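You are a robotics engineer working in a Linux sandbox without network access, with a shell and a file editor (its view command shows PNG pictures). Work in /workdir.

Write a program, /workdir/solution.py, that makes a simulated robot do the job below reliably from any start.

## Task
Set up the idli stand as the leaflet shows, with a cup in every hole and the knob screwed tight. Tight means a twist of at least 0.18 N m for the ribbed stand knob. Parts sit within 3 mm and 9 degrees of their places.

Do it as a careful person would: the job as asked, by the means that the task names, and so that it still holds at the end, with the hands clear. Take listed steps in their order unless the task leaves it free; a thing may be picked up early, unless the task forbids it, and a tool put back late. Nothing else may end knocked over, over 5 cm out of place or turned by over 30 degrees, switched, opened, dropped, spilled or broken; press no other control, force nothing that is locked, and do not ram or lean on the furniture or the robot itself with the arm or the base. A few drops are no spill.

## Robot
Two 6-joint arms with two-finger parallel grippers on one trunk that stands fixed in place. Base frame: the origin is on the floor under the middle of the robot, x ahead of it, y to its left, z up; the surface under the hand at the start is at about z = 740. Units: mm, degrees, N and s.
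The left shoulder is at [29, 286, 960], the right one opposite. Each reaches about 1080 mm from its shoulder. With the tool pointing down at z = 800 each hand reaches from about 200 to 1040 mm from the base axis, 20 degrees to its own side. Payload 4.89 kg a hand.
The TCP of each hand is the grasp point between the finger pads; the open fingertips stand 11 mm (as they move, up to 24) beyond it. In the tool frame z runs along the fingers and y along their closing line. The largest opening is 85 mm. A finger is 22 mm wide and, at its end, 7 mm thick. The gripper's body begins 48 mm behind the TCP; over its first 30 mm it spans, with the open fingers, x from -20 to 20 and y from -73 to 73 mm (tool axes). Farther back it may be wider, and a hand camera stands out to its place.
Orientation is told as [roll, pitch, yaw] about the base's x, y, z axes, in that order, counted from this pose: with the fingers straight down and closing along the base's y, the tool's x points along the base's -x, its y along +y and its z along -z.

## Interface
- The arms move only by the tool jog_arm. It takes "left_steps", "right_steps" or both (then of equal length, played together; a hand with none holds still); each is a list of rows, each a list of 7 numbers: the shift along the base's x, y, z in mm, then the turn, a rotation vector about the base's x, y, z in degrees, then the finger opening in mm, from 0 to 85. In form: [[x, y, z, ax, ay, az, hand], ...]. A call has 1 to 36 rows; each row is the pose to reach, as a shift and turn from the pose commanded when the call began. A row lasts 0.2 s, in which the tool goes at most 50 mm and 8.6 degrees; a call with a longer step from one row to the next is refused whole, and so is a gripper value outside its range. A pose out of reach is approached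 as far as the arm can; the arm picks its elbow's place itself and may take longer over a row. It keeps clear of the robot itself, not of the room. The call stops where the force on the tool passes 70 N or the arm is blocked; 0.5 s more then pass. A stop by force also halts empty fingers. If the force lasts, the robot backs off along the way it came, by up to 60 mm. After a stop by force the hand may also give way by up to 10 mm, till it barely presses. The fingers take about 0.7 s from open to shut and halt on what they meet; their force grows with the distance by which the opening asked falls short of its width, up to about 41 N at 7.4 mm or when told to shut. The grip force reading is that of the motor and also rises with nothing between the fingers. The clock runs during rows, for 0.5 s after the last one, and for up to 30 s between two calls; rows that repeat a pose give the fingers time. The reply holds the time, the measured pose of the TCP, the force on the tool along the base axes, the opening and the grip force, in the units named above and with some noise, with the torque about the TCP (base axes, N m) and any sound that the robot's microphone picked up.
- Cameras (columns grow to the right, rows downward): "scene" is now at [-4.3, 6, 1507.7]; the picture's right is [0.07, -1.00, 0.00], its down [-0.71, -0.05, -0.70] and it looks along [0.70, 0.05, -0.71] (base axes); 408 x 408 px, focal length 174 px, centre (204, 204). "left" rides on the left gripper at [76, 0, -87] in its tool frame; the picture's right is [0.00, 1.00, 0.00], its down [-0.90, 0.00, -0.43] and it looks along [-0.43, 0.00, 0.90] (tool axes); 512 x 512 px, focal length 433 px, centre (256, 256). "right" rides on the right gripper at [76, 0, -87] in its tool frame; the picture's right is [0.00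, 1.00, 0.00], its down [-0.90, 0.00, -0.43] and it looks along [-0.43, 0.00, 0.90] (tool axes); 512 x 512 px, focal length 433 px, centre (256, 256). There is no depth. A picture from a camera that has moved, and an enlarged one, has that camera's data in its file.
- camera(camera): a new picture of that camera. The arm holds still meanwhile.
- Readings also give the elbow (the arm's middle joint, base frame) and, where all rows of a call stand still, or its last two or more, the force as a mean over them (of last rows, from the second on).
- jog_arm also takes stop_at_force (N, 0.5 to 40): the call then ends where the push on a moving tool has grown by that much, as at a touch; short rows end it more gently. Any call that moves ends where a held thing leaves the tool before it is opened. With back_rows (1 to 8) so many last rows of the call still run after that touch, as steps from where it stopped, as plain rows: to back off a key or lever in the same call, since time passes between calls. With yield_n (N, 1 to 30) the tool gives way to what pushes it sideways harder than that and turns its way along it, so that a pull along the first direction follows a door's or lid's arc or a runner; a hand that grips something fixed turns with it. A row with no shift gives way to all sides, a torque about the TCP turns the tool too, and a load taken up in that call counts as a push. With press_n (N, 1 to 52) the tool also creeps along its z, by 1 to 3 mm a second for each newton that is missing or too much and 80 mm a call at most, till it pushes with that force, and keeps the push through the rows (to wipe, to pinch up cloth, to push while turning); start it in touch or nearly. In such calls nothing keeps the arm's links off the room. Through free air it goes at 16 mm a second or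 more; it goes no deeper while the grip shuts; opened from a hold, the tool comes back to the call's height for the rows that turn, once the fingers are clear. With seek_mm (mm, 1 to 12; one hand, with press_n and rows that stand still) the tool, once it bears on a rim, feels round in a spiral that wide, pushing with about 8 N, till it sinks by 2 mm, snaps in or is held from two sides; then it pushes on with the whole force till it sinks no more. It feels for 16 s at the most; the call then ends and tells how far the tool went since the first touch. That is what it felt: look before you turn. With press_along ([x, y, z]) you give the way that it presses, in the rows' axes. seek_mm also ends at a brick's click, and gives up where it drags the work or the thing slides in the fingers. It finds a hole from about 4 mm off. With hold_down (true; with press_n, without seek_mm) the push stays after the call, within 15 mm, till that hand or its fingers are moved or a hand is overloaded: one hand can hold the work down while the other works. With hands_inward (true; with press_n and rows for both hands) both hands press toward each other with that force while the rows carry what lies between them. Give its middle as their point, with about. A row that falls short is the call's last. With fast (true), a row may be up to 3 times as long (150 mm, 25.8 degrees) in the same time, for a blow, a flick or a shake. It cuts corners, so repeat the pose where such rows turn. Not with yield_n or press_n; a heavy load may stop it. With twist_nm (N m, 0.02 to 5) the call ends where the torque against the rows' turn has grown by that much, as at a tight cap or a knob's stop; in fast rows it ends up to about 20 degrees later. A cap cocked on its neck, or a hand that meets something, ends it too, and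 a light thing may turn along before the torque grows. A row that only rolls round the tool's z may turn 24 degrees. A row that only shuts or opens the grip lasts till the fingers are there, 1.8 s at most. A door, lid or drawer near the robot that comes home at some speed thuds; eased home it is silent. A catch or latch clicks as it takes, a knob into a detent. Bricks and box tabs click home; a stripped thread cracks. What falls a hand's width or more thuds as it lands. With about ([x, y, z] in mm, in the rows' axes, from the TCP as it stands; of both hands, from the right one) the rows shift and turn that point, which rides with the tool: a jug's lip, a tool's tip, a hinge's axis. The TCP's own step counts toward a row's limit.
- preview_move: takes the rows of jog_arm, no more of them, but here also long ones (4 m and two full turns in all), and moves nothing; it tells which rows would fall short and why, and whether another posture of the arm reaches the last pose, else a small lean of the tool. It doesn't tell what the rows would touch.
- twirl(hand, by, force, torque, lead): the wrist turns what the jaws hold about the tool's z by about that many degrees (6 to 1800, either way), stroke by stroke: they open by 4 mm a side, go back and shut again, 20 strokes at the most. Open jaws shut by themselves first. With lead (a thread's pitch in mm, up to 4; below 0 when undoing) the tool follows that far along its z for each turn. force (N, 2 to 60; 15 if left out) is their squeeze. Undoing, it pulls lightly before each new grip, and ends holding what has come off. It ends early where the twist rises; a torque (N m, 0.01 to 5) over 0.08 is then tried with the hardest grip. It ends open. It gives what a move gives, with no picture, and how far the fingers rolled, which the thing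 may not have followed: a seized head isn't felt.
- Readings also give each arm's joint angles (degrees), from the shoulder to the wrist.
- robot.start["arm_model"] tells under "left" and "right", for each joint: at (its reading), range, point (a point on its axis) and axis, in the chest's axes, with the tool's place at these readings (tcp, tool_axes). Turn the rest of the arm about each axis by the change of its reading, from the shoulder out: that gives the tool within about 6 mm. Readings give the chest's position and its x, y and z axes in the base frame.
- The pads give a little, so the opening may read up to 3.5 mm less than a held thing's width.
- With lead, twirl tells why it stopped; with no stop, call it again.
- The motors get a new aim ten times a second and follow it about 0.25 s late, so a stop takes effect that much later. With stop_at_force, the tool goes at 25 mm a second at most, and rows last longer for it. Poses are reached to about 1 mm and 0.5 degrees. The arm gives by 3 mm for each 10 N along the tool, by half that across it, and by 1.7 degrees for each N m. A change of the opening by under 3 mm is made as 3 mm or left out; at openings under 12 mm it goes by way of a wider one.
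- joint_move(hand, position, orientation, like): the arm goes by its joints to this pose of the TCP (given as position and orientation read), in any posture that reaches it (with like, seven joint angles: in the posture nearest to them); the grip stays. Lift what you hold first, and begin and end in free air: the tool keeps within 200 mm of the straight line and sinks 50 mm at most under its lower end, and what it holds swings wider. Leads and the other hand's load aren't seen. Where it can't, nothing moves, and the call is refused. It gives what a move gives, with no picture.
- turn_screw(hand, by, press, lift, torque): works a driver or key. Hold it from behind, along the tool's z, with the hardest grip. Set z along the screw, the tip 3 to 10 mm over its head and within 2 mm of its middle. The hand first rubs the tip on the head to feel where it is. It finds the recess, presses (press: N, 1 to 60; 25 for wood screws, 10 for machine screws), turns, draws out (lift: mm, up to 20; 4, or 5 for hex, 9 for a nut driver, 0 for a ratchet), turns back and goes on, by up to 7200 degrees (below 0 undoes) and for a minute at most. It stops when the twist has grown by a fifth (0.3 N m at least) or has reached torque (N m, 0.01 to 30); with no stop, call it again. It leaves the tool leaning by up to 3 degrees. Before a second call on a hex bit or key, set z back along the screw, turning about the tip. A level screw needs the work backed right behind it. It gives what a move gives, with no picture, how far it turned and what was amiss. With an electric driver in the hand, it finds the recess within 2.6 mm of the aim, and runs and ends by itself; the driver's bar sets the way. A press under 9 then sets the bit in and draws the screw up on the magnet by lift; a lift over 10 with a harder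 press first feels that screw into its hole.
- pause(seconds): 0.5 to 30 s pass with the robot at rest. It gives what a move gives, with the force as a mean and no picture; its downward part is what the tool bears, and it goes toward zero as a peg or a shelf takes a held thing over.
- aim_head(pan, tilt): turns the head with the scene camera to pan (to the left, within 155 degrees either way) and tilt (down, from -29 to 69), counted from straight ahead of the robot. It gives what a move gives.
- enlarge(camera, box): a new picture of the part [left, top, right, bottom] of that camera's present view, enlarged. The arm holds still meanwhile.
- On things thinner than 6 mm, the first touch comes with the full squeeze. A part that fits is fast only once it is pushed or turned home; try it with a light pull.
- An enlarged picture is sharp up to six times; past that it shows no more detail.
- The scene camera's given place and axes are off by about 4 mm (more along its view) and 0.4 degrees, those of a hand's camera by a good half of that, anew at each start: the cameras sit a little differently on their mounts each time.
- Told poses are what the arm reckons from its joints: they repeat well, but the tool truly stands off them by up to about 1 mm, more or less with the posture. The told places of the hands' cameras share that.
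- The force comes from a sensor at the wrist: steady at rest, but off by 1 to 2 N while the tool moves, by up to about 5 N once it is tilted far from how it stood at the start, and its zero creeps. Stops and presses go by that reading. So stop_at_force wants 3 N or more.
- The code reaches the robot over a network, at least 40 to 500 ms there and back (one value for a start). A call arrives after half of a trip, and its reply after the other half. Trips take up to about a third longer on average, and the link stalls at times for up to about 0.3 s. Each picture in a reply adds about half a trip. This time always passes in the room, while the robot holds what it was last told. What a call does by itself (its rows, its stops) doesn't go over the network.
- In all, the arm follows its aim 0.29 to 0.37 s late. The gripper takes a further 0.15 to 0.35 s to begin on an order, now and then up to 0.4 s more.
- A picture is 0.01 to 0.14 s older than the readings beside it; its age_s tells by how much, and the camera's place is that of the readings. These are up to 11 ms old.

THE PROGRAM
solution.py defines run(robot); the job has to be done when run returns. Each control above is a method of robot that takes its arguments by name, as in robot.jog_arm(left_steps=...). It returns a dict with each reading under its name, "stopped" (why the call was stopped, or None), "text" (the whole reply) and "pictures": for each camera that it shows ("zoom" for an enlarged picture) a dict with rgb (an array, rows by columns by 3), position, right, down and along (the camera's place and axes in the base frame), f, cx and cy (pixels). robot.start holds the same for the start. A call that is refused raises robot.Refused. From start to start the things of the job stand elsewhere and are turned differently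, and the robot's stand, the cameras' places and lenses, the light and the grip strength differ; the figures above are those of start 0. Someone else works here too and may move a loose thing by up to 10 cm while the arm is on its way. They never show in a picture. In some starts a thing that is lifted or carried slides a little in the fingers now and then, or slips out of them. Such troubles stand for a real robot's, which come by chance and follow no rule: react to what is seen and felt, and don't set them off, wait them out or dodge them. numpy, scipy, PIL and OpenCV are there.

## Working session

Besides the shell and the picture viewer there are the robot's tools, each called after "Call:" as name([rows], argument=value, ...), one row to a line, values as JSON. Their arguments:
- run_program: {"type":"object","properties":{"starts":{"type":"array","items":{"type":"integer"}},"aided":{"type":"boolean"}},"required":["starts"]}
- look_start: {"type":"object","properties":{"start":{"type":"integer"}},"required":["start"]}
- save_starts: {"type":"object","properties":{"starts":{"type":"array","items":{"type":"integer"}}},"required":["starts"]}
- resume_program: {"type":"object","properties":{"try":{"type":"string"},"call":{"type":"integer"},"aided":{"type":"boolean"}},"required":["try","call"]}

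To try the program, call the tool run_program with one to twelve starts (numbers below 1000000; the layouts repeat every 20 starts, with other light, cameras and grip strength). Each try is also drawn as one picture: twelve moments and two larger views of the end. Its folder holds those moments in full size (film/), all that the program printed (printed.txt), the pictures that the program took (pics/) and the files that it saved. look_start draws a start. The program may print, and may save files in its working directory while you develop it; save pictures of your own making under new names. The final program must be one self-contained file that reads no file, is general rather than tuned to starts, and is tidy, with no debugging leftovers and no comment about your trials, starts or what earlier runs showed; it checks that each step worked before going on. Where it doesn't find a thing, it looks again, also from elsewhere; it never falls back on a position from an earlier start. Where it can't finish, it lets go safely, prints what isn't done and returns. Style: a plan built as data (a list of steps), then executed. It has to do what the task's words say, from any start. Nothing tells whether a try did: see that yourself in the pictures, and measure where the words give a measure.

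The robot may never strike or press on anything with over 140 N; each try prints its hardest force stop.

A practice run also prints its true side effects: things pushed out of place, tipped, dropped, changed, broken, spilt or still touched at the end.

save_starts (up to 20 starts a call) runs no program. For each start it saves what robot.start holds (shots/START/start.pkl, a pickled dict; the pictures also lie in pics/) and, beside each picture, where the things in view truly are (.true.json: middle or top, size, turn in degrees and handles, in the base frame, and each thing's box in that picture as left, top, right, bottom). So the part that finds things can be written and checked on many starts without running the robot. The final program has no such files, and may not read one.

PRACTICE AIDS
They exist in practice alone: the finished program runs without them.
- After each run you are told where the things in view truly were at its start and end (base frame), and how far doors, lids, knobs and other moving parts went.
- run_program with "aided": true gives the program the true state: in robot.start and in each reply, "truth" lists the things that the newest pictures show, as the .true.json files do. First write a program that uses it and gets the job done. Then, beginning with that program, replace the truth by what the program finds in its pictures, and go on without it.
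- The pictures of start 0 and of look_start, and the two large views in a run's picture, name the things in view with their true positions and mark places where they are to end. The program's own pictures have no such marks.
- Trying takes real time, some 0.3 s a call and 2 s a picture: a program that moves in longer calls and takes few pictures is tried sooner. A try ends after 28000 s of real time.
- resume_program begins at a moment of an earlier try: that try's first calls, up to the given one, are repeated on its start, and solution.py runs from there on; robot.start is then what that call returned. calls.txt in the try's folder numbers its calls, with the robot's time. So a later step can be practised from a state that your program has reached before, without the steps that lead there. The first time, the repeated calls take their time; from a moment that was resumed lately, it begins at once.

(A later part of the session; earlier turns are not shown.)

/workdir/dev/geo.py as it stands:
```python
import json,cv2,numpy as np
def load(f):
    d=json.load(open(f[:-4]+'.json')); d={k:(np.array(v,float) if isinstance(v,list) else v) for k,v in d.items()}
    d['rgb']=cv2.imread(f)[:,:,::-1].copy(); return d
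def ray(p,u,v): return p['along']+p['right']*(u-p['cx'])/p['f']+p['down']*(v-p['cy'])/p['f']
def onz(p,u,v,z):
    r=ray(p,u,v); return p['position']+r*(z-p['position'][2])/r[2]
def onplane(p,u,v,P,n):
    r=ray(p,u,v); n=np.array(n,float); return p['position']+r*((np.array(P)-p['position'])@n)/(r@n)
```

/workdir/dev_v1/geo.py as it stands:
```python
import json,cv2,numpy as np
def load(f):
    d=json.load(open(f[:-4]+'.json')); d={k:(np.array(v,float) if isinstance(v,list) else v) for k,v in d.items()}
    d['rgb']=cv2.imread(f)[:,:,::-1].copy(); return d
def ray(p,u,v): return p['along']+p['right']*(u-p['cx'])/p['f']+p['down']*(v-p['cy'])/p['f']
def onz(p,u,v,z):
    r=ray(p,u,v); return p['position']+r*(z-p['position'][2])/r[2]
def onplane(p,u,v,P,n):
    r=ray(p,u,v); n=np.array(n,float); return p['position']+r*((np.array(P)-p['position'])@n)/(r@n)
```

```bash
cd /workdir; sed -n 1,320p dev/p5_job.py
```

```text
# ---------------------------------------------------------------------------------------------- the plan

@dataclass(frozen=True)
class Grip:
    """How a kind of part is taken: the fingers' middle line meets its axis at `height`, and no fingertip gets
    below `floor`. `spare` is the room between the open fingers and the part, `leans` are the tool's leans."""
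    width: float
    height: float
    floor: float
    spare: float
    leans: tuple

    @property
    def opening(self):
        return self.width + self.spare

    def pose(self, yaw, lean):
        """The tool's pose in the part's frame."""
        bite = (self.height - self.floor - 11 * np.sin(np.radians(abs(lean)))) / np.cos(np.radians(lean))
        return backed(Pose(self.height * UP, attitude(yaw, lean)), fingertip(self.width) - bite)


GRIPS = {
    "spacer": Grip(22.6, 20, 9, 20, (37,)),
    "plate": Grip(20.8, 19, 5.5, 20, (37,)),
    "cup": Grip(52.1, 20, 12.5, 12, (0, 15, 28, 40)),
    "knob": Grip(29.2, 25, 14, 18, (0, 20, 37)),
}


@dataclass(frozen=True)
class Step:
    """One step of the job. `seat` is where a part's underside goes: over the foot, or for a cup over the top plate."""
    action: str
    name: str
    kind: str = ""
    tier: int = 0
    seat: tuple = ()


def make_plan():
    steps, level = [], FOOT_SEAT
    for tier in (1, 2, 3):
        for kind in ("spacer", "plate"):
            steps.append(Step("add", f"slide {kind} {tier} down the rod", kind, tier, (0, 0, level)))
            level += HEIGHT[kind]
        for number, hole in enumerate(HOLES, 1):
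            steps.append(Step("add", f"set cup {number} into plate {tier}", "cup", tier, (*hole[:2], -CUP_SINK)))
        steps.append(Step("check", f"check the cups of plate {tier}", "cup", tier))
    steps.append(Step("add", "set the knob on the rod's thread", "knob", seat=(0, 0, HEIGHT["foot"] - KNOB_SINK)))
    steps.append(Step("screw", "screw the knob tight", "knob", seat=(0, 0, level)))
    steps.append(Step("leave", "draw the hands clear"))
    return steps


# ---------------------------------------------------------------------------------------------- the job

PARKED = {"left": Pose(np.array([430.0, 560.0, 1060.0]), DOWN), "right": Pose(np.array([430.0, -480.0, 1060.0]), DOWN)}
SURVEY_AT = ((720.0, 520.0), (800.0, 130.0), (720.0, -260.0))
SWEEP_AT = tuple(product((540.0, 750.0, 960.0), (-420.0, -190.0, 40.0, 270.0, 500.0, 700.0)))
STAND_OFF = 60.0
GOOD_GAP, LEAST_GAP = 9.0, 2.5
TOUCH, PUSH = 5.0, 12.0
NUDGES = ((1.5, 0), (-1.5, 0), (0, 1.5), (0, -1.5), (3, 0), (-3, 0), (2, 2), (2, -2), (-2, -2), (-2, 2))
SNUG, TIGHT, HOLD_DOWN = 0.15, 0.3, 20.0
TRIES = 6


@dataclass
class Grasp:
    score: float
    arm: Arm
    part: Part
    tool: Pose


class Job:
    def __init__(self, robot, plan):
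        self.robot = robot
        self.arms = {hand: Arm(robot, hand) for hand in SIDE}
        self.additions = [step for step in plan if step.action == "add"]
        self.stand = Stand.upright("foot", (*SURVEY_AT[1], TABLE))
        self.leaflet, self.loose = None, []
        self.free_spots, self.false_finds, self.scene_errors = [], [], []
        self.surveyed = False

    # ------------------------------------------------------------------ moving about

    def things(self, *but):
        return [thing for thing in (self.stand, self.leaflet, *self.loose) if thing not in but]

    def room(self, arm, *but):
        return Room(arm.hand, self.things(*but))

    def park(self, arm):
        if np.linalg.norm(arm.pose.pos - PARKED[arm.hand].pos) > 10:
            route = self.room(arm).route(arm.pose, PARKED[arm.hand], arm.width, arm.held) if self.leaflet else []
            arm.move(*route, PARKED[arm.hand])

    def travel(self, arm, goal):
        """Takes a hand to a pose by a clear way, feeling its way down near the stand."""
        for other in self.arms.values():
            if other is not arm:
                self.park(other)
        corners = self.room(arm).route(arm.pose, goal, arm.width if arm.held else arm.opening, arm.held)
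        if apart(goal.pos, self.stand.pos) > 230:
            arm.move(*corners, goal)
            return
        arm.move(*corners)
        if arm.feel(goal, PUSH):
            arm.move(corners[-1])
            raise Trouble(f"the {arm.hand} hand met something on its way")

    def viewpoint(self, arm, point, distance, lean, turns):
        """A free pose from which the hand's camera faces a point; `turns` are tried in their order."""
        room = self.room(arm)
        for farther, angle in product((0, 50), turns):
            rot = attitude(heading(arm.hand, point) + angle, lean)
            pose = Pose(point - rot @ arm.camera.world((distance + farther) * UP), rot)
            if room.clearance(pose, arm.opening) > 15:
                return pose
        return None

    def view_of(self, arm, point, radius, distance, lean, turns):
        pose = self.viewpoint(arm, point, distance, lean, turns)
        if pose is None:
            raise Trouble(f"the {arm.hand} camera has no free place to look from")
        self.travel(arm, pose)
        return arm.look(point, radius)

    # ------------------------------------------------------------------ finding things

    def missing(self):
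        return Counter(step.kind for step in self.additions) - Counter(part.kind for part in (*self.stand.load, *self.loose))

    def fellows(self, step):
        """The steps that add the parts which this step is about."""
        return [other for other in self.additions if (other.kind, other.tier) == (step.kind, step.tier)]

    def scene_views(self):
        self.robot.aim_head(pan=8, tilt=45)
        camera = camera_pose(self.robot.camera(camera="scene")["pictures"]["scene"])
        mount = np.concatenate([self.scene_error() @ camera.rot, np.zeros(3)])
        return [View(enlarge(self.robot, "scene", camera, np.array([*spot, TABLE + 30]), 350), mount) for spot in SURVEY_AT]

    def scene_error(self):
        return np.mean(self.scene_errors or [np.zeros(3)], 0)

    def survey(self, step):
        """Finds the leaflet, the stand and the loose parts from the head, and from the hands where that fails."""
        for arm in self.arms.values():
            arm.grip(85.0)
            self.park(arm)
        views = self.scene_views()
        leaflet = max(map(find_leaflet, views), key=lambda guess: guess.score)
        stand = find_stand(views, self.stand)
        if not (is_seen(leaflet) and is_seen(stand)):
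            raise Trouble("the stand or the leaflet behind it does not show")
        self.leaflet, self.stand, self.loose = leaflet, stand, []
        self.take_in(detect([view.behind(leaflet, stand) for view in views], [stand]))
        for arm in self.arms.values():
            if not arm.mount.any():
                self.calibrate(arm)
        self.inspect_all(step)
        self.sweep()
        self.surveyed = True

    def take_in(self, parts):
        for part in parts:
            if self.missing()[part.kind] and not self.is_refuted(part):
                self.loose.append(part)

    def is_refuted(self, part):
        return any(other.kind == part.kind and apart(other.pos, part.pos) < 8 for other in self.false_finds)

    def calibrate(self, arm):
        """Learns how the hand's camera sits, and by how much the head's camera is off."""
        stations = ((0, (-80, -60, -40)), (0, (0,)), (0, (80, 60, 40)), (30, (0, 30, -30)))
        for part in sorted(self.loose, key=lambda p: (SHADE[p.kind] == "dark", apart(p.pos, SHOULDER[arm.hand]))):
            if part.tilt < 1 and all(self.viewpoint(arm, part.middle, 250, *station) for station in stations):
                views = [self.view_of(arm, part.middle, RADIUS[part.kind] + 40, 250, *station) for station in stations]
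                arm.mount, found = calibrate(views, part)
                before = self.scene_error()
                self.scene_errors.append(before + found.pos - part.pos)
                shift = self.scene_error() - before
                self.stand, self.leaflet, *self.loose = [thing.shifted(shift) for thing in self.things()]
                return
        raise Trouble(f"the {arm.hand} camera has nothing to look at")

    def sweep(self):
        """Looks over the table with the hands' cameras while parts are missing, first where their like stand."""
        spots = [np.array([*spot, TABLE]) for spot in SWEEP_AT]
        while spots and self.missing():
            shade = SHADE[next(iter(self.missing()))]
            alike = [part.pos for part in (*self.loose, *self.free_spots) if SHADE[part.kind] == shade] or [self.stand.pos]
            spot = spots.pop(int(np.argmin([apart(spot, np.median(alike, 0)) for spot in spots])))
            for arm in sorted(self.arms.values(), key=lambda a: apart(spot, SHOULDER[a.hand])):
                station = (330, 15, (0, -30, 30, -60, 60))
                if self.viewpoint(arm, spot, *station):
                    view = self.view_of(arm, spot, 300, *station).behind(*self.things())
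                    self.take_in(detect([view], [self.stand, *self.loose]))
                    break

    # ------------------------------------------------------------------ measuring the stand

    def fit_stand(self, view):
        """The stand as a close picture shows it."""
        known = self.stand.shifted((TABLE - self.stand.pos[2]) * UP)
        spin = 3 * any(part.kind == "plate" for part in known.load)
        fits = []
        for span in (6, 40):
            guess = search([view], known, (span, span, 0), coarsest=3.0)
            if spin:
                guess = search([view], best_turn([view], guess, range(-12, 13, 3), 2.0), (3, 3, 0))
            fits.append(refine([view], guess, (2, 2, 1, 0, 0, spin)))
        stand = fits[fits[1].score > fits[0].score + 0.05]
        if not is_seen(stand):
            raise Trouble("the stand is not where it was")
        return stand

    def stack_top(self):
        return max([FOOT_SEAT] + [part.pos[2] + HEIGHT[part.kind] for part in self.stand.load])

    def overview(self, turns):
        """Measures the stand from above, and gives that picture."""
        arm = self.arms["left"]
        arm.grip(85.0)
        view = self.view_of(arm, self.stand.world(self.stack_top() * UP), 110, 280, 15, turns)
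        self.stand = self.fit_stand(view)
        return view

    def sight_rod(self, arm):
        """Measures the rod from three sides: where it stands and, if enough of it shows, how it is turned."""
        arm.grip(85.0)
        stand = self.stand.shifted((TABLE - self.stand.pos[2]) * UP)
        point = stand.world((ROD_SHOULDER - 8) * UP)
        views = [self.view_of(arm, point, 42, 210, 37, turns) for turns in ((-45, -35, -25), (0, -10), (45, 35, 25, 15))]
        if self.stack_top() < ROD_SHOULDER - 20:
            yaw, clarity = rod_turn(views, stand, self.stack_top() + 12)
            if clarity < 0.35:
                raise Trouble("the turn of the rod does not show")
            turned = replace(stand, rot=turn("z", yaw))
            stand = replace(turned, load=tuple(turned.relative(part) for part in stand.members()[1:]))
        views = [view.behind(stand) for view in views]
        rod = replace(stand, load=tuple(part for part in stand.load if part.kind != "cup")[-1:])
        rod = refine(views, search(views, rod, (4, 4, 0)), (2, 2, 2, 0, 0, 0))
        if not is_seen(rod):
            raise Trouble("the rod does not show")
        self.stand = stand.shifted((rod.pos - stand.pos) * [1, 1, 0])

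    def seat_of(self, step):
        """The step's part on its seat, in the stand's frame."""
        seat = Part.upright(step.kind, step.seat)
        return [part for part in self.stand.load if part.kind == "plate"][-1].carry(seat) if step.kind == "cup" else seat

    def besides(self, seat):
        """The stand's load without what is noted at this seat."""
        return tuple(part for part in self.stand.load
                     if part.kind != seat.kind or np.linalg.norm(part.pos - seat.pos) > 15)

    def is_filled(self, step):
        return len(self.besides(self.seat_of(step))) < len(self.stand.load)

    def astray(self, seat):
        """The loose parts that lie at a seat."""
        return [part for part in self.loose if part.kind == seat.kind and apart(part.middle, seat.middle) < 30]

    def inspect(self, view, seat):
        """Notes what a picture shows at a seat: a part that sits right, one that lies askew, or none.
        Tells whether one sits right."""
        due, spin = self.stand.carry(seat), 3 * (seat.kind == "plate")
        self.stand = replace(self.stand, load=self.besides(seat))
        view = view.behind(self.stand)
        guess = best_turn([view], due, range(-9, 10, 3), 2.0) if spin else due
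        found = fit_among(view, guess, tilted(guess, 9), 12, (1.5, 1.5, 1.5, 2, 2, spin))
        rise = found.middle[2] - due.middle[2]
        if not is_seen(found) or rise < (-11.0 if seat.kind == "knob" else -3.0):
            return False
        self.loose = [part for part in self.loose if part not in self.astray(due)]
        if apart(found.middle, due.middle) > 3.5 or rise > 3.0 or found.tilt > 5:
            self.loose += [] if self.is_refuted(found) else [found]
            return False
        seat = seat.spun(wrap(found.yaw - due.yaw) * bool(spin)).shifted(rise * UP * (seat.kind == "knob"))
        self.stand = replace(self.stand, load=(*self.stand.load, seat))
        return True

    def inspect_all(self, step):
        """Measures the stand and inspects the seats that a step is about, from more sides where one is in doubt."""
        doubtful = self.fellows(step)
        for turns in ((0, -20, 20, -40, 40), (45, 60, 30), (-45, -60, -30)):
            view = self.overview(turns)
            noted = [other for other in doubtful if self.is_filled(other)]
            doubtful = [other for other in doubtful if not self.inspect(view, self.seat_of(other))
                        and (other in noted or self.astray(self.stand.carry(self.seat_of(other))) or self.missing()[other.kind])]
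            if not doubtful:
                break

    # ------------------------------------------------------------------ choosing a grasp

    def on_rod(self, seat):
        return apart(seat.pos, self.stand.pos) < 5

    def rise(self, seat):
        """How far over its seat a part is held before it is lowered."""
        return TABLE + HEIGHT["foot"] + 12 - seat.pos[2] if self.on_rod(seat) else 40.0

    def rate(self, arm, room, poses, opening):
        """How well the arm can take these poses: the gap that it leaves, less a little for a wrist rolled far."""
        gap = np.inf
        for pose in poses:
            gap = min(gap, room.clearance(pose, opening))
            if gap < LEAST_GAP:
                return -np.inf
        roll = wrap(bearing(-poses[0].rot[:, 0]) - heading(arm.hand, poses[0].pos))
        return min(gap, GOOD_GAP) - abs(roll) / 90

    def seating(self, arm, room, held, seat):
        """The rating of the best way to seat a held part in plain view, and the seat turned as that way has it."""
```

```bash
cd /workdir; sed -n 320,620p dev/p5_job.py; cat dev/debug.py; cat dev/build.sh dev/sub.py
```

```text
        """The rating of the best way to seat a held part in plain view, and the seat turned as that way has it."""
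        tool, rise, grip, foot = held.inverse(), self.rise(seat), GRIPS[held.kind], self.stand.members()[0]
        options = []
        for spin in range(0, 360, 90 if held.kind == "plate" else 10):
            pose = seat.spun(spin).carry(tool)
            poses = (pose, pose.shifted(rise * UP), backed(pose, STAND_OFF / 2), backed(pose, STAND_OFF))
            rim = seat.middle + rise * UP + RADIUS[seat.kind] * circle(24)
            hidden = foot.hides(rim, poses[1].world(arm.camera.pos)).mean()
            options.append((self.rate(arm, room, poses, grip.opening) - 20 * hidden, seat.spun(spin)))
        return max(options, key=lambda option: option[0])

    def grasp(self, arm, part, seat):
        """The best grasp by which this arm can take a part and also seat it, if there is one."""
        grip, room, seatings, options = GRIPS[part.kind], self.room(arm, part), {}, []
        for lean, yaw in product(grip.leans, range(0, 360, 10)):
            tool = grip.pose(yaw, lean)
            key = lean, yaw % 90 * (part.kind == "plate")
            if key not in seatings:
                seatings[key] = self.seating(arm, room, tool.relative(Part.upright(part.kind, (0, 0, 0))), seat)[0]
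            if seatings[key] > -np.inf:
                pose = part.carry(tool)
                poses = (pose, backed(pose, STAND_OFF / 2), backed(pose, STAND_OFF), pose.shifted(40 * UP))
                score = self.rate(arm, room, poses, grip.opening) + seatings[key] - lean / 40
                options.append(Grasp(score, arm, part, pose))
        return max((option for option in options if option.score > -np.inf), key=lambda o: o.score, default=None)

    def candidates(self, seat):
        """The arms and parts to try for a seat. A part that lies askew there is the only choice; else the right arm
        comes first for cups, taking first those that the left one could not reach."""
        parts = self.astray(seat) or [part for part in self.loose if part.kind == seat.kind]
        parts.sort(key=lambda part: apart(part.pos, SHOULDER["left"]))
        by_left = [(self.arms["left"], part) for part in parts]
        by_right = [(self.arms["right"], part) for part in reversed(parts)]
        return by_right + by_left if seat.kind == "cup" else by_left + by_right

    def choose(self, seat):
        """The first good grasp that takes a part to the seat, else the best one."""
        best = None
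        for arm, part in self.candidates(seat):
            grasp = self.grasp(arm, part, seat)
            if grasp and (best is None or grasp.score > best.score):
                best = grasp
            if best and best.score > 2 * GOOD_GAP - 5:
                break
        return best

    def spots_for(self, part):
        """Places that parts were taken from and that have room for this one, nearest to the stand first."""
        spots = [Part.upright(part.kind, spot.pos, part.yaw) for spot in self.free_spots
                 if RADIUS[spot.kind] >= RADIUS[part.kind] - 5]
        free = [spot for spot in spots if all(apart(spot.pos, other.pos) > RADIUS[part.kind] + RADIUS[other.kind] + 8
                                              for other in (self.stand, *self.loose))]
        return sorted(free, key=lambda spot: apart(spot.pos, self.stand.pos))

    # ------------------------------------------------------------------ handling parts

    def take(self, grasp, seat):
        """Looks at the part from close by, takes it and lifts it."""
        arm, part, grip = grasp.arm, grasp.part, GRIPS[grasp.part.kind]
        arm.grip(grip.opening)
        for _ in range(3):
            self.travel(arm, backed(grasp.tool, STAND_OFF))
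            view = arm.look(part.middle, RADIUS[part.kind] + 28).behind(*self.things(part))
            kinds = [kind for kind in SHADE if kind == part.kind or SHADE[kind] == SHADE[part.kind] == "dark"]
            found = max((locate(view, replace(part, kind=kind), 20) for kind in kinds), key=lambda p: p.score)
            if not is_seen(found) or found.kind != part.kind:
                self.false_finds.append(part)
                raise Trouble(f"the {part.kind} is not where it was seen")
            self.loose[self.loose.index(part)] = found
            part, aim, grasp = found, grasp.tool, self.regrasp(grasp, found, seat)
            if np.linalg.norm(grasp.tool.pos - aim.pos) < 8 and np.linalg.norm(rotvec(grasp.tool.rot @ aim.rot.T)) < 12:
                break
        else:
            raise Trouble(f"the {part.kind} does not keep its place")
        arm.move(backed(grasp.tool, 35))
        if arm.feel(grasp.tool, TOUCH) and np.linalg.norm(arm.pose.pos - grasp.tool.pos) > 2.5:
            arm.move(backed(arm.pose, STAND_OFF))
            raise Trouble(f"the fingers met something beside the {part.kind}")
        arm.grip(0.0)
        if abs(arm.width - grip.width) > 2.5:
            self.let_go(arm, grip.opening)
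            raise Trouble(f"the fingers did not close on the {part.kind}")
        held = arm.pose.relative(part)
        arm.held = held.shifted([0, -held.world(grip.height * UP)[1], 0])
        self.loose.remove(part)
        if part.tilt < 1 and part.pos[2] < TRAY + 3:
            self.free_spots.append(part)
        arm.move(arm.pose.shifted(40 * UP))

    def regrasp(self, grasp, found, seat):
        """The grasp carried over to where the part was found, or a new one if that no longer fits."""
        grip = GRIPS[found.kind]
        tool = found.carry(grasp.part.relative(grasp.tool))
        if self.rate(grasp.arm, self.room(grasp.arm, found), [tool], grip.opening) > -np.inf:
            return replace(grasp, part=found, tool=tool)
        grasp = self.grasp(grasp.arm, found, seat)
        if grasp is None:
            raise Trouble(f"the {found.kind} cannot be taken where it is")
        return grasp

    def let_go(self, arm, opening):
        arm.held = None
        arm.grip(opening)
        arm.move(backed(arm.pose, STAND_OFF))

    def lower(self, arm, seat):
        """Lowers the held part till it rests. It gives way where it rubs, and tries beside where it catches."""
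        goal = seat.carry(arm.held.inverse())
        hover = goal.shifted((arm.pose.pos[2] - goal.pos[2]) * UP)
        ahead = turn("z", bearing(-goal.rot[:, 0]))
        entered = max(TABLE + ROD_SHOULDER - 10 - seat.pos[2], 4.0) if self.on_rod(seat) else 4.0
        for nudge in ((0, 0), *NUDGES):
            arm.move(hover.shifted(ahead @ [*nudge, 0]))
            if self.sink(arm, goal.pos[2], entered, arm.nudge()):
                return
            arm.move(arm.pose.shifted((hover.pos[2] - arm.pose.pos[2]) * UP))
        raise Trouble(f"the {seat.kind} does not find its seat")

    def sink(self, arm, level, entered, free):
        """Takes the tool down till its part rests near `level`; `entered` is the height from which the rod guides it.
        Tells whether the part got in."""
        resting_within = 8.0 if entered > 8 else 3.5
        for attempt in range(12):
            height = arm.pose.pos[2] - level
            target, stride = next(leg for leg in ((entered, 2.0), (6.0, 5.0), (-15.0, 1.5), (-30.0, 1.5)) if leg[0] < height - 1.5)
            touched = arm.feel(arm.pose.shifted((target - height) * UP), PUSH if target > 0 else TOUCH, stride)
            height = arm.pose.pos[2] - level
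            if touched and height < resting_within:
                return True
            if touched and height > entered + 7 and arm.held.kind == "cup":
                raise Trouble("something is in the cup's way")
            if height < -12:
                raise Trouble(f"the {arm.held.kind} meets no seat")
            if not arm.give_way(free) and touched and height > entered:
                return False
        return height < entered

    def bring(self, arm, seat):
        """Carries the held part over its seat and measures how it is held. Gives the seat, turned as it will be."""
        for _ in range(3):
            score, seat = self.seating(arm, self.room(arm), arm.held, seat)
            if score == -np.inf:
                break
            self.travel(arm, seat.shifted(self.rise(seat) * UP).carry(arm.held.inverse()))
            if not arm.measure_held(self.stand):
                raise Trouble(f"the {seat.kind} does not show in the {arm.hand} hand")
            if self.rate(arm, self.room(arm), [seat.carry(arm.held.inverse())], GRIPS[seat.kind].opening) > -np.inf:
                return seat
        raise Trouble(f"the {seat.kind} cannot be seated as it is held")

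    def aim(self, arm, seat):
        """The seat on the stand as the camera sees it past the held part. The rod's distance shows poorly there."""
        local = self.stand.relative(seat)
        view = arm.look(seat.pos, 300).behind(arm.pose.carry(arm.held))
        stand = self.fit_stand(view)
        if apart(stand.pos, self.stand.pos) > 8:
            raise Trouble("the stand has been moved")
        if self.on_rod(seat):
            across = unit(np.cross(UP, seat.pos - view.eye))
            stand = self.stand.shifted(across * ((stand.pos - self.stand.pos) @ across))
        self.stand = stand
        return stand.carry(local)

    def put_down(self, arm, spot):
        score, spot = self.seating(arm, self.room(arm), arm.held, spot)
        self.travel(arm, spot.shifted(self.rise(spot) * UP).carry(arm.held.inverse()))
        arm.measure_held()
        goal = spot.carry(arm.held.inverse())
        arm.move(goal.shifted(25 * UP))
        arm.feel(goal.shifted(-15 * UP), TOUCH, 2.0)
        self.loose.append(spot)
        self.let_go(arm, GRIPS[spot.kind].opening)

    def stage(self, seat):
        """Moves a part to a free spot from which a hand can take it to the seat."""
        for arm, part in self.candidates(seat):
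            for spot in self.spots_for(part):
                grasp = self.grasp(arm, part, spot)
                if grasp and any(self.grasp(other, spot, seat) for other in self.arms.values()):
                    self.take(grasp, spot)
                    self.put_down(arm, spot)
                    return
        raise Trouble(f"no {seat.kind} " + ("can be brought to its seat" if self.candidates(seat) else "is found"))

    # ------------------------------------------------------------------ the steps

    def add(self, step):
        """Puts a part on the stand, unless it is there: one that slipped from the fingers may have fallen into place."""
        if self.is_filled(step):
            return
        if step.kind != "cup":
            self.sight_rod(self.arms["left"])
        seat, grip = self.stand.carry(self.seat_of(step)), GRIPS[step.kind]
        grasp = self.choose(seat)
        if grasp is None:
            self.stage(seat)
            grasp = self.choose(seat)
        if grasp is None:
            raise Trouble(f"no {step.kind} can be brought to its seat")
        arm = grasp.arm
        self.take(grasp, seat)
        seat = self.aim(arm, self.bring(arm, seat))
        self.lower(arm, seat)
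        self.let_go(arm, grip.opening)
        if not self.inspect(arm.look(seat.middle, 90), self.stand.relative(seat)):
            self.inspect_all(step)
        if not self.is_filled(step):
            raise Trouble(f"the {step.kind} does not sit in its place")

    def check(self, step):
        for earlier in self.fellows(step):
            self.add(earlier)
        self.inspect_all(step)
        if not all(map(self.is_filled, self.fellows(step))):
            raise Trouble("a cup does not sit in its hole")

    def screw(self, step):
        """Runs the knob down its thread, then tightens it while pressing the stand onto the table."""
        arm, grip = self.arms["left"], GRIPS["knob"]
        self.add(*self.fellows(step))
        arm.grip(grip.opening)
        knob = self.stand.carry(self.stand.load[-1])
        tool = Pose(knob.pos, np.eye(3)).carry(grip.pose(heading(arm.hand, knob.pos), 0))
        self.travel(arm, tool)
        arm.run_down()
        arm.move(tool.shifted((arm.pose.pos[2] - tool.pos[2]) * UP))
        twist = arm.tighten()
        self.let_go(arm, 60.0)
        home = self.seat_of(step)
        self.stand = replace(self.stand, load=(*self.besides(home), home))
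        view = self.view_of(arm, self.stand.carry(home).middle, 90, 220, 37, (0, -20, 20))
        self.stand = self.fit_stand(view)
        if not self.inspect(view, home) or self.stand.load[-1].pos[2] > home.pos[2] + 2:
            raise Trouble("the knob does not sit on the top plate")
        if twist < TIGHT:
            raise Trouble("the knob is not tight")
        print(f"The knob holds a twist of {twist:.2f} N m.")

    def leave(self, step=None):
        for arm in self.arms.values():
            self.park(arm)

    def free_hands(self):
        """Sets down whatever a hand still holds."""
        for arm in self.arms.values():
            if arm.held:
                spots = self.spots_for(arm.pose.carry(arm.held))
                spot = next((s for s in spots if self.seating(arm, self.room(arm), arm.held, s)[0] > -np.inf), None)
                if spot is None:
                    raise Trouble(f"there is no place to put the {arm.held.kind} down")
                self.put_down(arm, spot)

    def perform(self, step):
        """Does one step; after trouble it frees the hands, looks afresh and tries again."""
        for _ in range(TRIES):
            try:
                self.free_hands()
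                if not self.surveyed:
                    self.survey(step)
                getattr(self, step.action)(step)
                return True
            except (Trouble, self.robot.Refused) as trouble:
                print(f"{step.name}: {trouble}")
                self.surveyed = False
        return False

    def give_up(self):
        """Sets down what is held and draws the hands clear, as far as that can be done."""
        for action in (self.free_hands, self.leave):
            try:
                action()
            except (Trouble, self.robot.Refused) as trouble:
                print(f"giving up: {trouble}")


def run(robot):
    plan = make_plan()
    job = Job(robot, plan)
    for index, step in enumerate(plan):
        if not job.perform(step):
            job.give_up()
            print("Not done: " + "; ".join(step.name for step in plan[index:]))
            return
    print("The idli stand is set up.")


# ======== development harness (not part of the final program) ========
import time as _time, traceback as _tb
np.set_printoptions(precision=1, suppress=True, linewidth=200)
_LOG = open("log.txt", "w"); _S = {"truth": [], "n": 0, "t": 0, "pic": 0, "prof": 0}
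def log(*a): print(f"[{_S['n']} t{_S['t']:.0f}]", *a, file=_LOG, flush=True)
class _Spy:
    def __init__(s, r): s._r = r; s.start = r.start; s.Refused = r.Refused
    def __getattr__(s, name):
        f = getattr(s._r, name)
        def call(**kw):
            r = f(**kw); _S["n"] += 1; _S["t"] = r.get("time_s", _S["t"])
            if "truth" in r and r["pictures"]: _S["truth"] = r["truth"]["things"] if isinstance(r["truth"], dict) else r["truth"]
            h = kw.get("hand") or ("left" if "left_steps" in kw else "right")
            for l in r["text"].split("\n"):
                if name in ("jog_arm", "twirl") and not l.startswith(("left_", "right_", "time", "chest", "head", "right joints", "left joints", "truth")) and l.strip() and "mean" not in l:
                    log("   >", l.replace("the force on the tool changed by as much as was asked; the commanded pose now lies on the row's line, as far along as the tool got", "touch")[:200], r[h + "_position"], "F", r[h + "_force"], "M", r[h + "_moment"], "w", r[h + "_width"])
            if "press_n" in kw: log("   press", r[h + "_position"], r[h + "_orientation"], "F", r[h + "_force"], "M", r[h + "_moment"])
            return r
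        return call
def _true(p):
    T = [t for t in _S["truth"] if p.kind in t["name"]]
    if not T: return ""
    t = min(T, key=lambda t: np.linalg.norm(np.array(t["centre"]) - p.middle))
    if np.linalg.norm(np.array(t["centre"]) - p.middle) > 30: return ""
    return f"err {p.middle - t['centre']} tilt {t['tilt']}" + (f" dyaw {wrap(p.yaw - t['yaw'], 90):.1f}" if p.kind in ("plate", "foot") else "")
def _d(p): return f"{p.kind} {p.pos} y{p.yaw:.1f} tilt{p.tilt:.1f} s{p.score:.2f} {_true(p)}"
def _wrap(owner, name, after=None, before=None):
    f = owner[name] if isinstance(owner, dict) else getattr(owner, name)
    def g(*a, **k):
        b = before(*a, **k) if before else None
        r = f(*a, **k)
        if after: after(r, b, *a, **k)
        return r
    if isinstance(owner, dict): owner[name] = g
    else: setattr(owner, name, g)
_wrap(globals(), "locate", lambda r, b, v, p, s: (_S.update(fit=r), _overlay("loc_" + p.kind), log("  locate", _d(r), "moved", r.pos - p.pos)))
_wrap(globals(), "rod_turn", lambda r, b, v, st, l: log("  rod", np.round(r, 2), _true(replace(st, rot=turn("z", r[0])))))
_wrap(globals(), "calibrate", lambda r, b, *a: log("  mount", r[0][:3], np.degrees(r[0][3:]) * 10, _d(r[1])))
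_wrap(globals(), "find_stand", lambda r, b, *a: log("  find_stand", _d(r)))
_wrap(globals(), "detect", lambda r, b, *a: log("  detect", " ".join(f"{p.kind[0]}({p.pos[0]:.0f},{p.pos[1]:.0f}){p.score:.2f}" for p in r)))
_wrap(globals(), "fit_among", lambda r, b, v, *a: _S.update(fit=r, views=[v]))
_refine = refine
def refine(views, part, doubt, frame=np.eye(3)):
    _S["fit"] = r = _refine(views, part, doubt, frame); _S["from"] = part; _S["views"] = views
    return r
def _overlay(tag):
  for i, v in enumerate(_S["views"]):
    p, name = _S["fit"], f"o{_S['n']:03d}_{tag}{i or ''}"
    im = cv2.resize(v.rgb[:, :, ::-1].astype(np.uint8), None, fx=1.5, fy=1.5, interpolation=cv2.INTER_CUBIC)
    for u in v.project(v.edges(p)[0]): cv2.circle(im, tuple(int(round(x)) for x in ((u + .5) * 1.5 - .5)), 1, (0, 0, 255), -1)
    cv2.imwrite(name + ".jpg", im, [1, 75])
    v = copy(v); v.rgb = cv2.imencode(".jpg", v.rgb.astype(np.uint8), [1, 95])[1]; v.smooth = None; v.tones = {}
    import pickle
    def plain(o): return (type(o).__name__, {k: ([plain(x) for x in w] if k in ("screens", "load") else w) for k, w in vars(o).items()})
    pickle.dump((plain(v), plain(p)), open(name + ".pkl", "wb"))
def _logged(owner, name, text):
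    f = getattr(owner, name)
    def g(self, *a, **k):
        old = copy(self)
        _S["ret"] = None
        try:
            r = f(self, *a, **k); _S["ret"] = r
            if isinstance(r, Part): _S["fit"] = r
            return r
        finally:
            log("  " + name, text(old, self, *a, **k))
            if name != "lower": _overlay(name[:6])
    setattr(owner, name, g)
_logged(Job, "fit_stand", lambda o, s, *a: f"{_d(_S['ret'] or _S['fit'])} moved {(_S['ret'] or _S['fit']).pos[:2] - o.stand.pos[:2]}")
_logged(Job, "sight_rod", lambda o, s, *a: f"{_d(_S['fit'])} moved {s.stand.pos[:2] - o.stand.pos[:2]}")
_logged(Job, "inspect", lambda o, s, v, p, *a: f"{_S['ret']} {_d(_S['fit'])} off {_S['fit'].middle - s.stand.carry(p).middle}")
_logged(Arm, "measure_held", lambda o, s, *v: f"{_d(_S['fit'])} slid {turn('z', -bearing(-s.pose.rot[:,0])) @ (_S['fit'].middle - s.pose.carry(o.held).middle)} spun {wrap(_S['fit'].yaw - s.pose.carry(o.held).yaw):.1f} w{s.width}")
_logged(Job, "lower", lambda o, s, arm, seat: f"over seat {arm.pose.carry(arm.held).pos - seat.pos}" if arm.held else "lost")
_wrap(Arm, "nudge", lambda r, b, s, shift=np.zeros(3): shift.any() and log("    nudge", shift, "F", r, "at", s.pose.pos))
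_wrap(Job, "take", before=lambda s, g, seat: log(" take", g.arm.hand, g.part.kind, g.part.pos, f"score {g.score:.1f} lean {180 - g.tool.tilt:.0f} yaw {bearing(-g.tool.rot[:, 0]):.0f}"))
_wrap(Job, "perform", before=lambda s, step: log("STEP", step.name, f"cpu {_time.process_time():.0f}"))
_init = Trouble.__init__
def _t(self, *a): _init(self, *a); log("TROUBLE", *a)
Trouble.__init__ = _t
_run = run
def run(robot):
    t = _time.time()
    import cProfile, pstats; pr = cProfile.Profile(_time.process_time)
    try:
        _S.get("prof") and pr.enable()
        _run(_Spy(robot))
    except Exception: log(_tb.format_exc()); raise
    if _S.get("prof"): pr.disable(); pr.dump_stats("prof.out")
    log("END real", round(_time.time() - t), "cpu", round(_time.process_time()))
#!/bin/bash
cd /workdir
if [ "$1" = final ]; then cat dev/p[0-9]_*.py > solution.py; else cat dev/p[0-9]_*.py dev/debug.py > solution.py; fi
python3 -m py_compile solution.py && wc -l solution.py; rm -rf __pycache__
def sub(path, pairs):
    path='/workdir/dev/'+path
    s=open(path).read()
    for a,b in pairs:
        if isinstance(a,tuple):
            i=s.index(a[0]); j=s.index(a[1],i) if a[1] else len(s); s=s[:i]+b+s[j:]
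        else:
            assert s.count(a)==1,(a,s.count(a)); s=s.replace(a,b)
    open(path,'w').write(s)
```

```bash
cd /workdir; ls runs | tail -8; grep -n -B12 -A6 "TROUBLE" runs/015_start8/log.txt | cut -c1-220 | head -90; cat dev/lib.py dev/t7.py
```

```text
014_start2
014_start6
015_start1
015_start3
015_start4
015_start5
015_start7
015_start8
28-[73 t152]   rod [39.   1.3] 
29-[73 t152]   sight_rod foot [828.3  61.5 740.2] y39.0 tilt0.0 s0.52  moved [0.1 0. ]
30-[73 t152]  take left plate [674.2 432.1 744. ] score 16.8 lean 37 yaw 20
31-[76 t160]   locate plate [671.7 435.4 743.9] y0.1 tilt0.0 s0.64  moved [-2.6  3.3 -0.1]
32-[83 t173]   measure_held plate [828.5  63.7 914.7] y-54.0 tilt0.2 s0.53  slid [0.5 0.7 0.5] spun -2.8 w21.7
33-[84 t173]   fit_stand foot [826.9  62.5 739.7] y39.0 tilt0.0 s0.48  moved [-1.4  1.1]
34-[91 t197]    > stopped in row 8 (left hand): touch [820.2, 64.7, 806.7] F [0.5, 0.2, 2.2] M [0.11, 0.21, 0.01] w 21.7
35-[91 t197]   lower over seat [ 0.7 -1.   0.9]
36-[94 t200]   inspect True plate [828.1  61.5 775.8] y-51.5 tilt0.1 s0.58  off [-0.2 -0.1 -0.2]
37-[94 t200] STEP set cup 1 into plate 1 cpu 24
38-[94 t200]  take left cup [ 645.4 -100.   744. ] score 13.9 lean 0 yaw -30
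39-[97 t207]   locate cup [647.4 -99.4 744. ] y0.0 tilt0.0 s0.59  moved [ 2.1  0.6 -0. ]
40:[101 t215] TROUBLE the left hand has no clear way
41-[103 t218]   measure_held cup [647.5 -97.8 783.7] y0.0 tilt0.2 s0.50  slid [ 0.9  0.7 -0.5] spun 0.0 w51.4
42-[105 t223]    > stopped in row 15 (left hand): touch [646.5, -100.1, 776.4] F [0.0, 0.1, 1.0] M [-0.02, -0.02, 0.0] w 51.4
43-[115 t237]   find_stand foot [824.8  59.3 740. ] y39.7 tilt0.0 s0.51 
44-[115 t237]   detect p(673,248)0.67 p(855,248)0.64 c(813,-88)0.59 c(715,-357)0.58 c(641,-184)0.58 c(725,-189)0.57 c(730,-104)0.57 c(630,-353)0.57 c(645,-99)0.57 c(809,-193)0.57 c(702,-280)0.56 c(636,-268)0.53 c(911,-12
45-[119 t255]   fit_stand foot [828.6  61.6 739.8] y39.1 tilt0.0 s0.54  moved [3.8 2.3]
46-[119 t255]   inspect False cup [867.6  64.4 763.2] y-51.3 tilt9.1 s0.22  off [-6.8  6.3 -5.8]
47-[119 t255]   inspect False cup [824.5 111.1 760.8] y-51.9 tilt9.5 s0.22  off [-7.2  2.9 -8.2]
48-[119 t255]   inspect False cup [773.3  74.2 762.8] y-51.5 tilt0.4 s0.24  off [-8.5  7.5 -6. ]
49-[119 t255]   inspect False cup [811.3  18.6 760.3] y-51.2 tilt10.0 s0.20  off [-11.    1.7  -8.7]
50-[119 t255]  take left cup [644.8 -99.3 744. ] score 13.9 lean 0 yaw -30
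51-[122 t267]   locate cup [646.9 -98.7 744. ] y0.0 tilt0.0 s0.58  moved [2.1 0.6 0. ]
52:[126 t274] TROUBLE the left hand has no clear way
53-[128 t277]   measure_held cup [647.9 -97.7 783.4] y0.0 tilt0.2 s0.53  slid [ 0.8  0.7 -0.4] spun 0.0 w51.4
54-[130 t283]    > stopped in row 16 (left hand): touch [646.5, -99.3, 776.4] F [-0.1, -0.2, 0.8] M [0.03, -0.04, 0.02] w 51.4
55-[140 t296]   find_stand foot [824.8  59.3 740. ] y39.6 tilt0.0 s0.51 
56-[140 t296]   detect p(673,249)0.67 p(855,248)0.64 c(813,-88)0.59 c(715,-357)0.58 c(725,-189)0.58 c(641,-184)0.58 c(809,-193)0.57 c(730,-104)0.57 c(630,-353)0.57 c(702,-280)0.56 c(645,-99)0.55 c(636,-268)0.54 c(911,-12
57-[144 t313]   fit_stand foot [828.5  61.6 739.9] y39.1 tilt0.0 s0.55  moved [3.8 2.3]
58-[144 t313]   inspect False cup [867.6  64.4 763.3] y-51.3 tilt9.2 s0.23  off [-6.7  6.3 -5.8]
59-[144 t313]   inspect False cup [822.9 111.1 761.5] y-51.8 tilt9.6 s0.21  off [-8.8  2.8 -7.6]
60-[144 t313]   inspect False cup [773.1  73.7 763.2] y-51.5 tilt0.5 s0.24  off [-8.7  6.8 -5.7]
61-[144 t313]   inspect False cup [810.   19.6 761.1] y-51.4 tilt9.7 s0.22  off [-12.1   2.9  -8. ]
62-[144 t313]  take left cup [645.1 -98.8 744. ] score 13.9 lean 0 yaw -30
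63-[147 t325]   locate cup [646.9 -98.5 743.8] y0.0 tilt0.0 s0.59  moved [ 1.8  0.3 -0.2]
64:[151 t332] TROUBLE the left hand has no clear way
65-[153 t335]   measure_held cup [648.2 -97.5 783.8] y-0.0 tilt0.3 s0.52  slid [1.1 0.7 0.1] spun 0.0 w51.4
66-[155 t342]    > stopped in row 16 (left hand): touch [646.2, -99.0, 776.1] F [-0.1, -0.1, 1.1] M [0.03, -0.05, 0.01] w 51.4
67-[165 t355]   find_stand foot [824.8  59.3 740. ] y39.7 tilt0.0 s0.51 
68-[165 t355]   detect p(673,248)0.67 p(855,248)0.64 c(813,-88)0.59 c(715,-357)0.59 c(641,-184)0.58 c(730,-104)0.57 c(725,-189)0.57 c(630,-353)0.57 c(809,-193)0.57 c(702,-280)0.56 c(636,-268)0.54 c(644,-98)0.54 c(911,-12
69-[169 t372]   fit_stand foot [828.6  61.6 739.9] y39.0 tilt0.0 s0.54  moved [3.8 2.3]
70-[169 t372]   inspect False cup [867.7  64.4 763.2] y-51.3 tilt9.3 s0.23  off [-6.7  6.3 -5.9]
71-[169 t372]   inspect False cup [830.6 114.  757.6] y-51.5 tilt9.5 s0.21  off [ -2.1   4.  -11.4]
72-[169 t372]   inspect False cup [773.1  73.9 763.1] y-51.5 tilt0.9 s0.23  off [-8.8  6.8 -5.7]
73-[169 t372]   inspect False cup [810.6  19.3 761.4] y-51.2 tilt9.9 s0.24  off [-11.7   2.4  -7.6]
74-[169 t372]  take left cup [644.5 -98.3 744. ] score 13.9 lean 0 yaw -30
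75-[172 t383]   locate cup [646.6 -97.9 744.1] y0.0 tilt0.0 s0.59  moved [2.1 0.4 0.1]
76:[176 t391] TROUBLE the left hand has no clear way
77-[178 t394]   measure_held cup [647.2 -96.  783.4] y0.1 tilt0.4 s0.53  slid [ 0.7  0.7 -0.4] spun 0.0 w51.4
78-[180 t399]    > stopped in row 17 (left hand): touch [646.5, -99.0, 777.0] F [-0.4, -0.1, 1.0] M [0.01, -0.1, 0.02] w 51.4
79-[190 t413]   find_stand foot [824.8  59.3 740. ] y39.7 tilt0.0 s0.51 
80-[190 t413]   detect p(673,249)0.67 p(855,248)0.64 c(715,-357)0.59 c(813,-88)0.59 c(641,-184)0.58 c(730,-104)0.57 c(809,-193)0.57 c(630,-353)0.57 c(725,-189)0.56 c(702,-280)0.56 c(644,-98)0.55 c(636,-269)0.54 c(911,-12
81-[194 t430]   fit_stand foot [828.7  61.5 739.9] y39.0 tilt0.0 s0.54  moved [3.9 2.2]
82-[194 t430]   inspect False cup [867.7  64.4 763.3] y-51.3 tilt9.1 s0.22  off [-6.8  6.3 -5.8]
83-[194 t430]   inspect False cup [822.7 109.1 759.9] y-51.2 tilt9.9 s0.22  off [-10.    2.7  -9.3]
84-[194 t430]   inspect False cup [773.4  74.1 763. ] y-51.5 tilt0.2 s0.25  off [-8.6  7.3 -5.9]
85-[194 t430]   inspect False cup [810.6  19.4 761.6] y-51.1 tilt10.0 s0.23  off [-11.8   2.5  -7.5]
86-[194 t430]  take left cup [644.3 -97.8 744. ] score 13.9 lean 0 yaw -30
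87-[197 t440]   locate cup [646.3 -97.3 743.8] y0.0 tilt0.0 s0.59  moved [ 2.   0.5 -0.2]
88:[201 t448] TROUBLE the left hand has no clear way
89-[203 t452]   measure_held cup [647.3 -96.5 784.5] y0.0 tilt0.2 s0.52  slid [ 0.8  0.7 -0. ] spun 0.0 w51.4
90-[205 t457]    > stopped in row 16 (left hand): touch [645.3, -97.9, 776.1] F [-0.2, -0.5, 1.4] M [0.08, -0.02, 0.03] w 51.4
91-[215 t470]   find_stand foot [824.8  59.3 740. ] y39.7 tilt0.0 s0.50 
92-[215 t470]   detect p(673,248)0.67 p(855,248)0.64 c(813,-88)0.59 c(715,-357)0.59 c(641,-184)0.58 c(809,-193)0.57 c(730,-104)0.57 c(725,-189)0.57 c(630,-353)0.57 c(703,-280)0.56 c(644,-97)0.55 c(636,-269)0.53 c(911,-12
93-[219 t487]   fit_stand foot [828.6  61.5 739.7] y39.1 tilt0.0 s0.55  moved [3.8 2.3]
94-[219 t487]   inspect False cup [867.6  64.4 763. ] y-51.3 tilt9.0 s0.23  off [-6.8  6.3 -5.8]
95-[219 t487]   inspect False cup [823.1 111.1 761.4] y-51.8 tilt9.2 s0.22  off [-8.7  2.9 -7.4]
96-[219 t487]   inspect False cup [773.1  73.9 763. ] y-51.5 tilt0.6 s0.25  off [-8.8  7.  -5.7]
97-[219 t487]   inspect False cup [810.8  19.  761.2] y-51.2 tilt10.1 s0.22  off [-11.5   2.1  -7.7]
98-[219 t487]  take left cup [643.8 -97.3 744. ] score 13.9 lean 0 yaw -30
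99-[222 t498]   locate cup [645.7 -96.9 744. ] y0.0 tilt0.0 s0.59  moved [ 1.8  0.4 -0. ]
100:[226 t506] TROUBLE the left hand has no clear way
101-[228 t509]   measure_held cup [647.  -95.6 783. ] y0.0 tilt0.5 s0.53  slid [ 0.8  0.7 -0.3] spun -0.0 w51.4
102-[230 t514]    > stopped in row 16 (left hand): touch [645.1, -98.0, 776.1] F [-0.3, -0.3, 1.4] M [0.07, -0.05, 0.01] w 51.4
103-[233 t524] END real 471 cpu 95
import glob,json,pickle,sys,os,time
for _f in sorted(glob.glob('/workdir/dev/p[0-9]_*.py')): exec(compile(open(_f).read(),_f,'exec'))
from geo import load
np.set_printoptions(precision=2,suppress=True,linewidth=170)
CAMERA_AT=np.array([76.,0,-87]); CAMERA_AXES=np.column_stack([[0,1,0],[-.902,0,-.431],[-.431,0,.902]])
def handview(p,m=np.zeros(6),w=85,extra=()):
    A=np.column_stack([p['right'],p['down'],p['along']]); R=A@CAMERA_AXES.T
    return View(p,m,[Fingers(p['position']-R@CAMERA_AT,R,w),*extra])
def draw(v,parts,k=1,txt=True):
    im=cv2.resize(v.rgb[:,:,::-1].astype(np.uint8),None,fx=k,fy=k,interpolation=cv2.INTER_CUBIC)
    for p in parts:
        for u in v.project(v.edges(p)[0]): cv2.circle(im,tuple(int(round(x)) for x in ((u+.5)*k-.5)),1 if k>1 else 0,(0,0,255),-1)
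        if txt: cv2.putText(im,f'{p.kind[:2]}{p.score:.2f}',tuple(int(x*k) for x in v.project(p.pos)),0,.4,(0,255,255),1)
    return im
def grid(ims,cols,out='/workdir/view/a.jpg',size=None):
    if size: ims=[cv2.resize(i,(size,size),interpolation=cv2.INTER_AREA) for i in ims]
    ims=list(ims)
    while len(ims)%cols: ims.append(ims[0]*0)
    cv2.imwrite(out,np.vstack([np.hstack(ims[i:i+cols]) for i in range(0,len(ims),cols)]),[1,88])
def _obj(t):
    name,d=t; o=globals()[name].__new__(globals()[name])
    for k,w in d.items(): setattr(o,k,([_obj(x) for x in w] if k=='screens' else tuple(_obj(x) for x in w) if k=='load' else w))
    return o
def unpk(f):
    v,p=(_obj(t) for t in pickle.load(open(f,'rb')))
    if v.rgb.ndim<3: v.rgb=cv2.imdecode(v.rgb,1)
    v.rgb=v.rgb.astype(np.float32); v.smooth=cv2.GaussianBlur(v.rgb,(0,0),0.7); return v,p
import re
def cases(pat,what,tag):
    """(file, view, fit, true middle or None, line) for log lines of a kind"""
    for run in sorted(glob.glob('/workdir/runs/'+pat)):
        L={}
        for l in open(run+'/log.txt'):
            m=re.match(r'\[(\d+) t\d+\]\s+'+what,l)
            if m: L[int(m[1])]=l
        for n,l in L.items():
            f=f'{run}/o{n:03d}_{tag}.pkl'
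            if not os.path.exists(f): continue
            v,p=unpk(f); m=re.search(r'err \[([^\]]*)\]',l)
            yield f[14:-4],v,p,(p.middle-np.array(m[1].split(),float) if m else None),l
import sys; sys.path.insert(0,'dev')
from lib import *
class Fake:
    def __init__(s,st): s.start=st
for s in map(int,sys.argv[1:]):
    st=pickle.load(open(f'shots/{s}/start.pkl','rb')); plan=make_plan(); job=Job(Fake(st),plan); T={}
    for f in glob.glob(f'shots/{s}/pics/*.true.json'):
        d=json.load(open(f))
        for t in (d['things'] if isinstance(d,dict) else d): T[tuple(t['centre'])]=t
    for t in T.values():
        k=[k for k in HEIGHT if k in t['name']][0]; pos=[*t['centre'][:2],t['centre'][2]-HEIGHT[k]/2]
        if k=='foot': job.stand=Stand.upright(k,pos,t['yaw'])
        else: job.loose.append(Part.upright(k,pos,t['yaw']))
    job.leaflet=find_leaflet(View(st['pictures']['scene']))
    if job.leaflet.score<.5: job.leaflet=Leaflet.upright('leaflet',(972,job.stand.pos[1]+40,742))
    t0=time.time(); out=[]
    for step in plan:
        if step.action!='add': continue
        plates=[p for p in job.stand.members() if p.kind=='plate']; base=plates[-1] if step.kind=='cup' else job.stand
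        seat=base.carry(Part.upright(step.kind,step.seat)); g=job.choose(step.kind,seat)
        if g is None: out.append(step.kind[0]+('!NONE' if job.candidates(step.kind) else '-'))
        else:
            job.loose.remove(g.part); arm=g.arm; held=g.tool.relative(g.part); sc,se=job.seating(arm,job.room(arm),held,seat); tool=se.carry(held.inverse())
            try: r=job.room(arm).route(g.tool.shifted(40*UP),tool.shifted(job.rise(se)*UP),GRIPS[step.kind].width,held); z=f'{r[0].pos[2]:.0f}'
            except Trouble: z='!NOWAY'
            out.append(f'{step.kind[0]}{arm.hand[0].upper()}{180-g.tool.tilt:.0f}/{g.score:.0f}/{z}')
        job.stand=replace(job.stand,load=(*job.stand.load,job.stand.relative(seat)))
    print(s,' '.join(out),f'{time.time()-t0:.0f}s')
```

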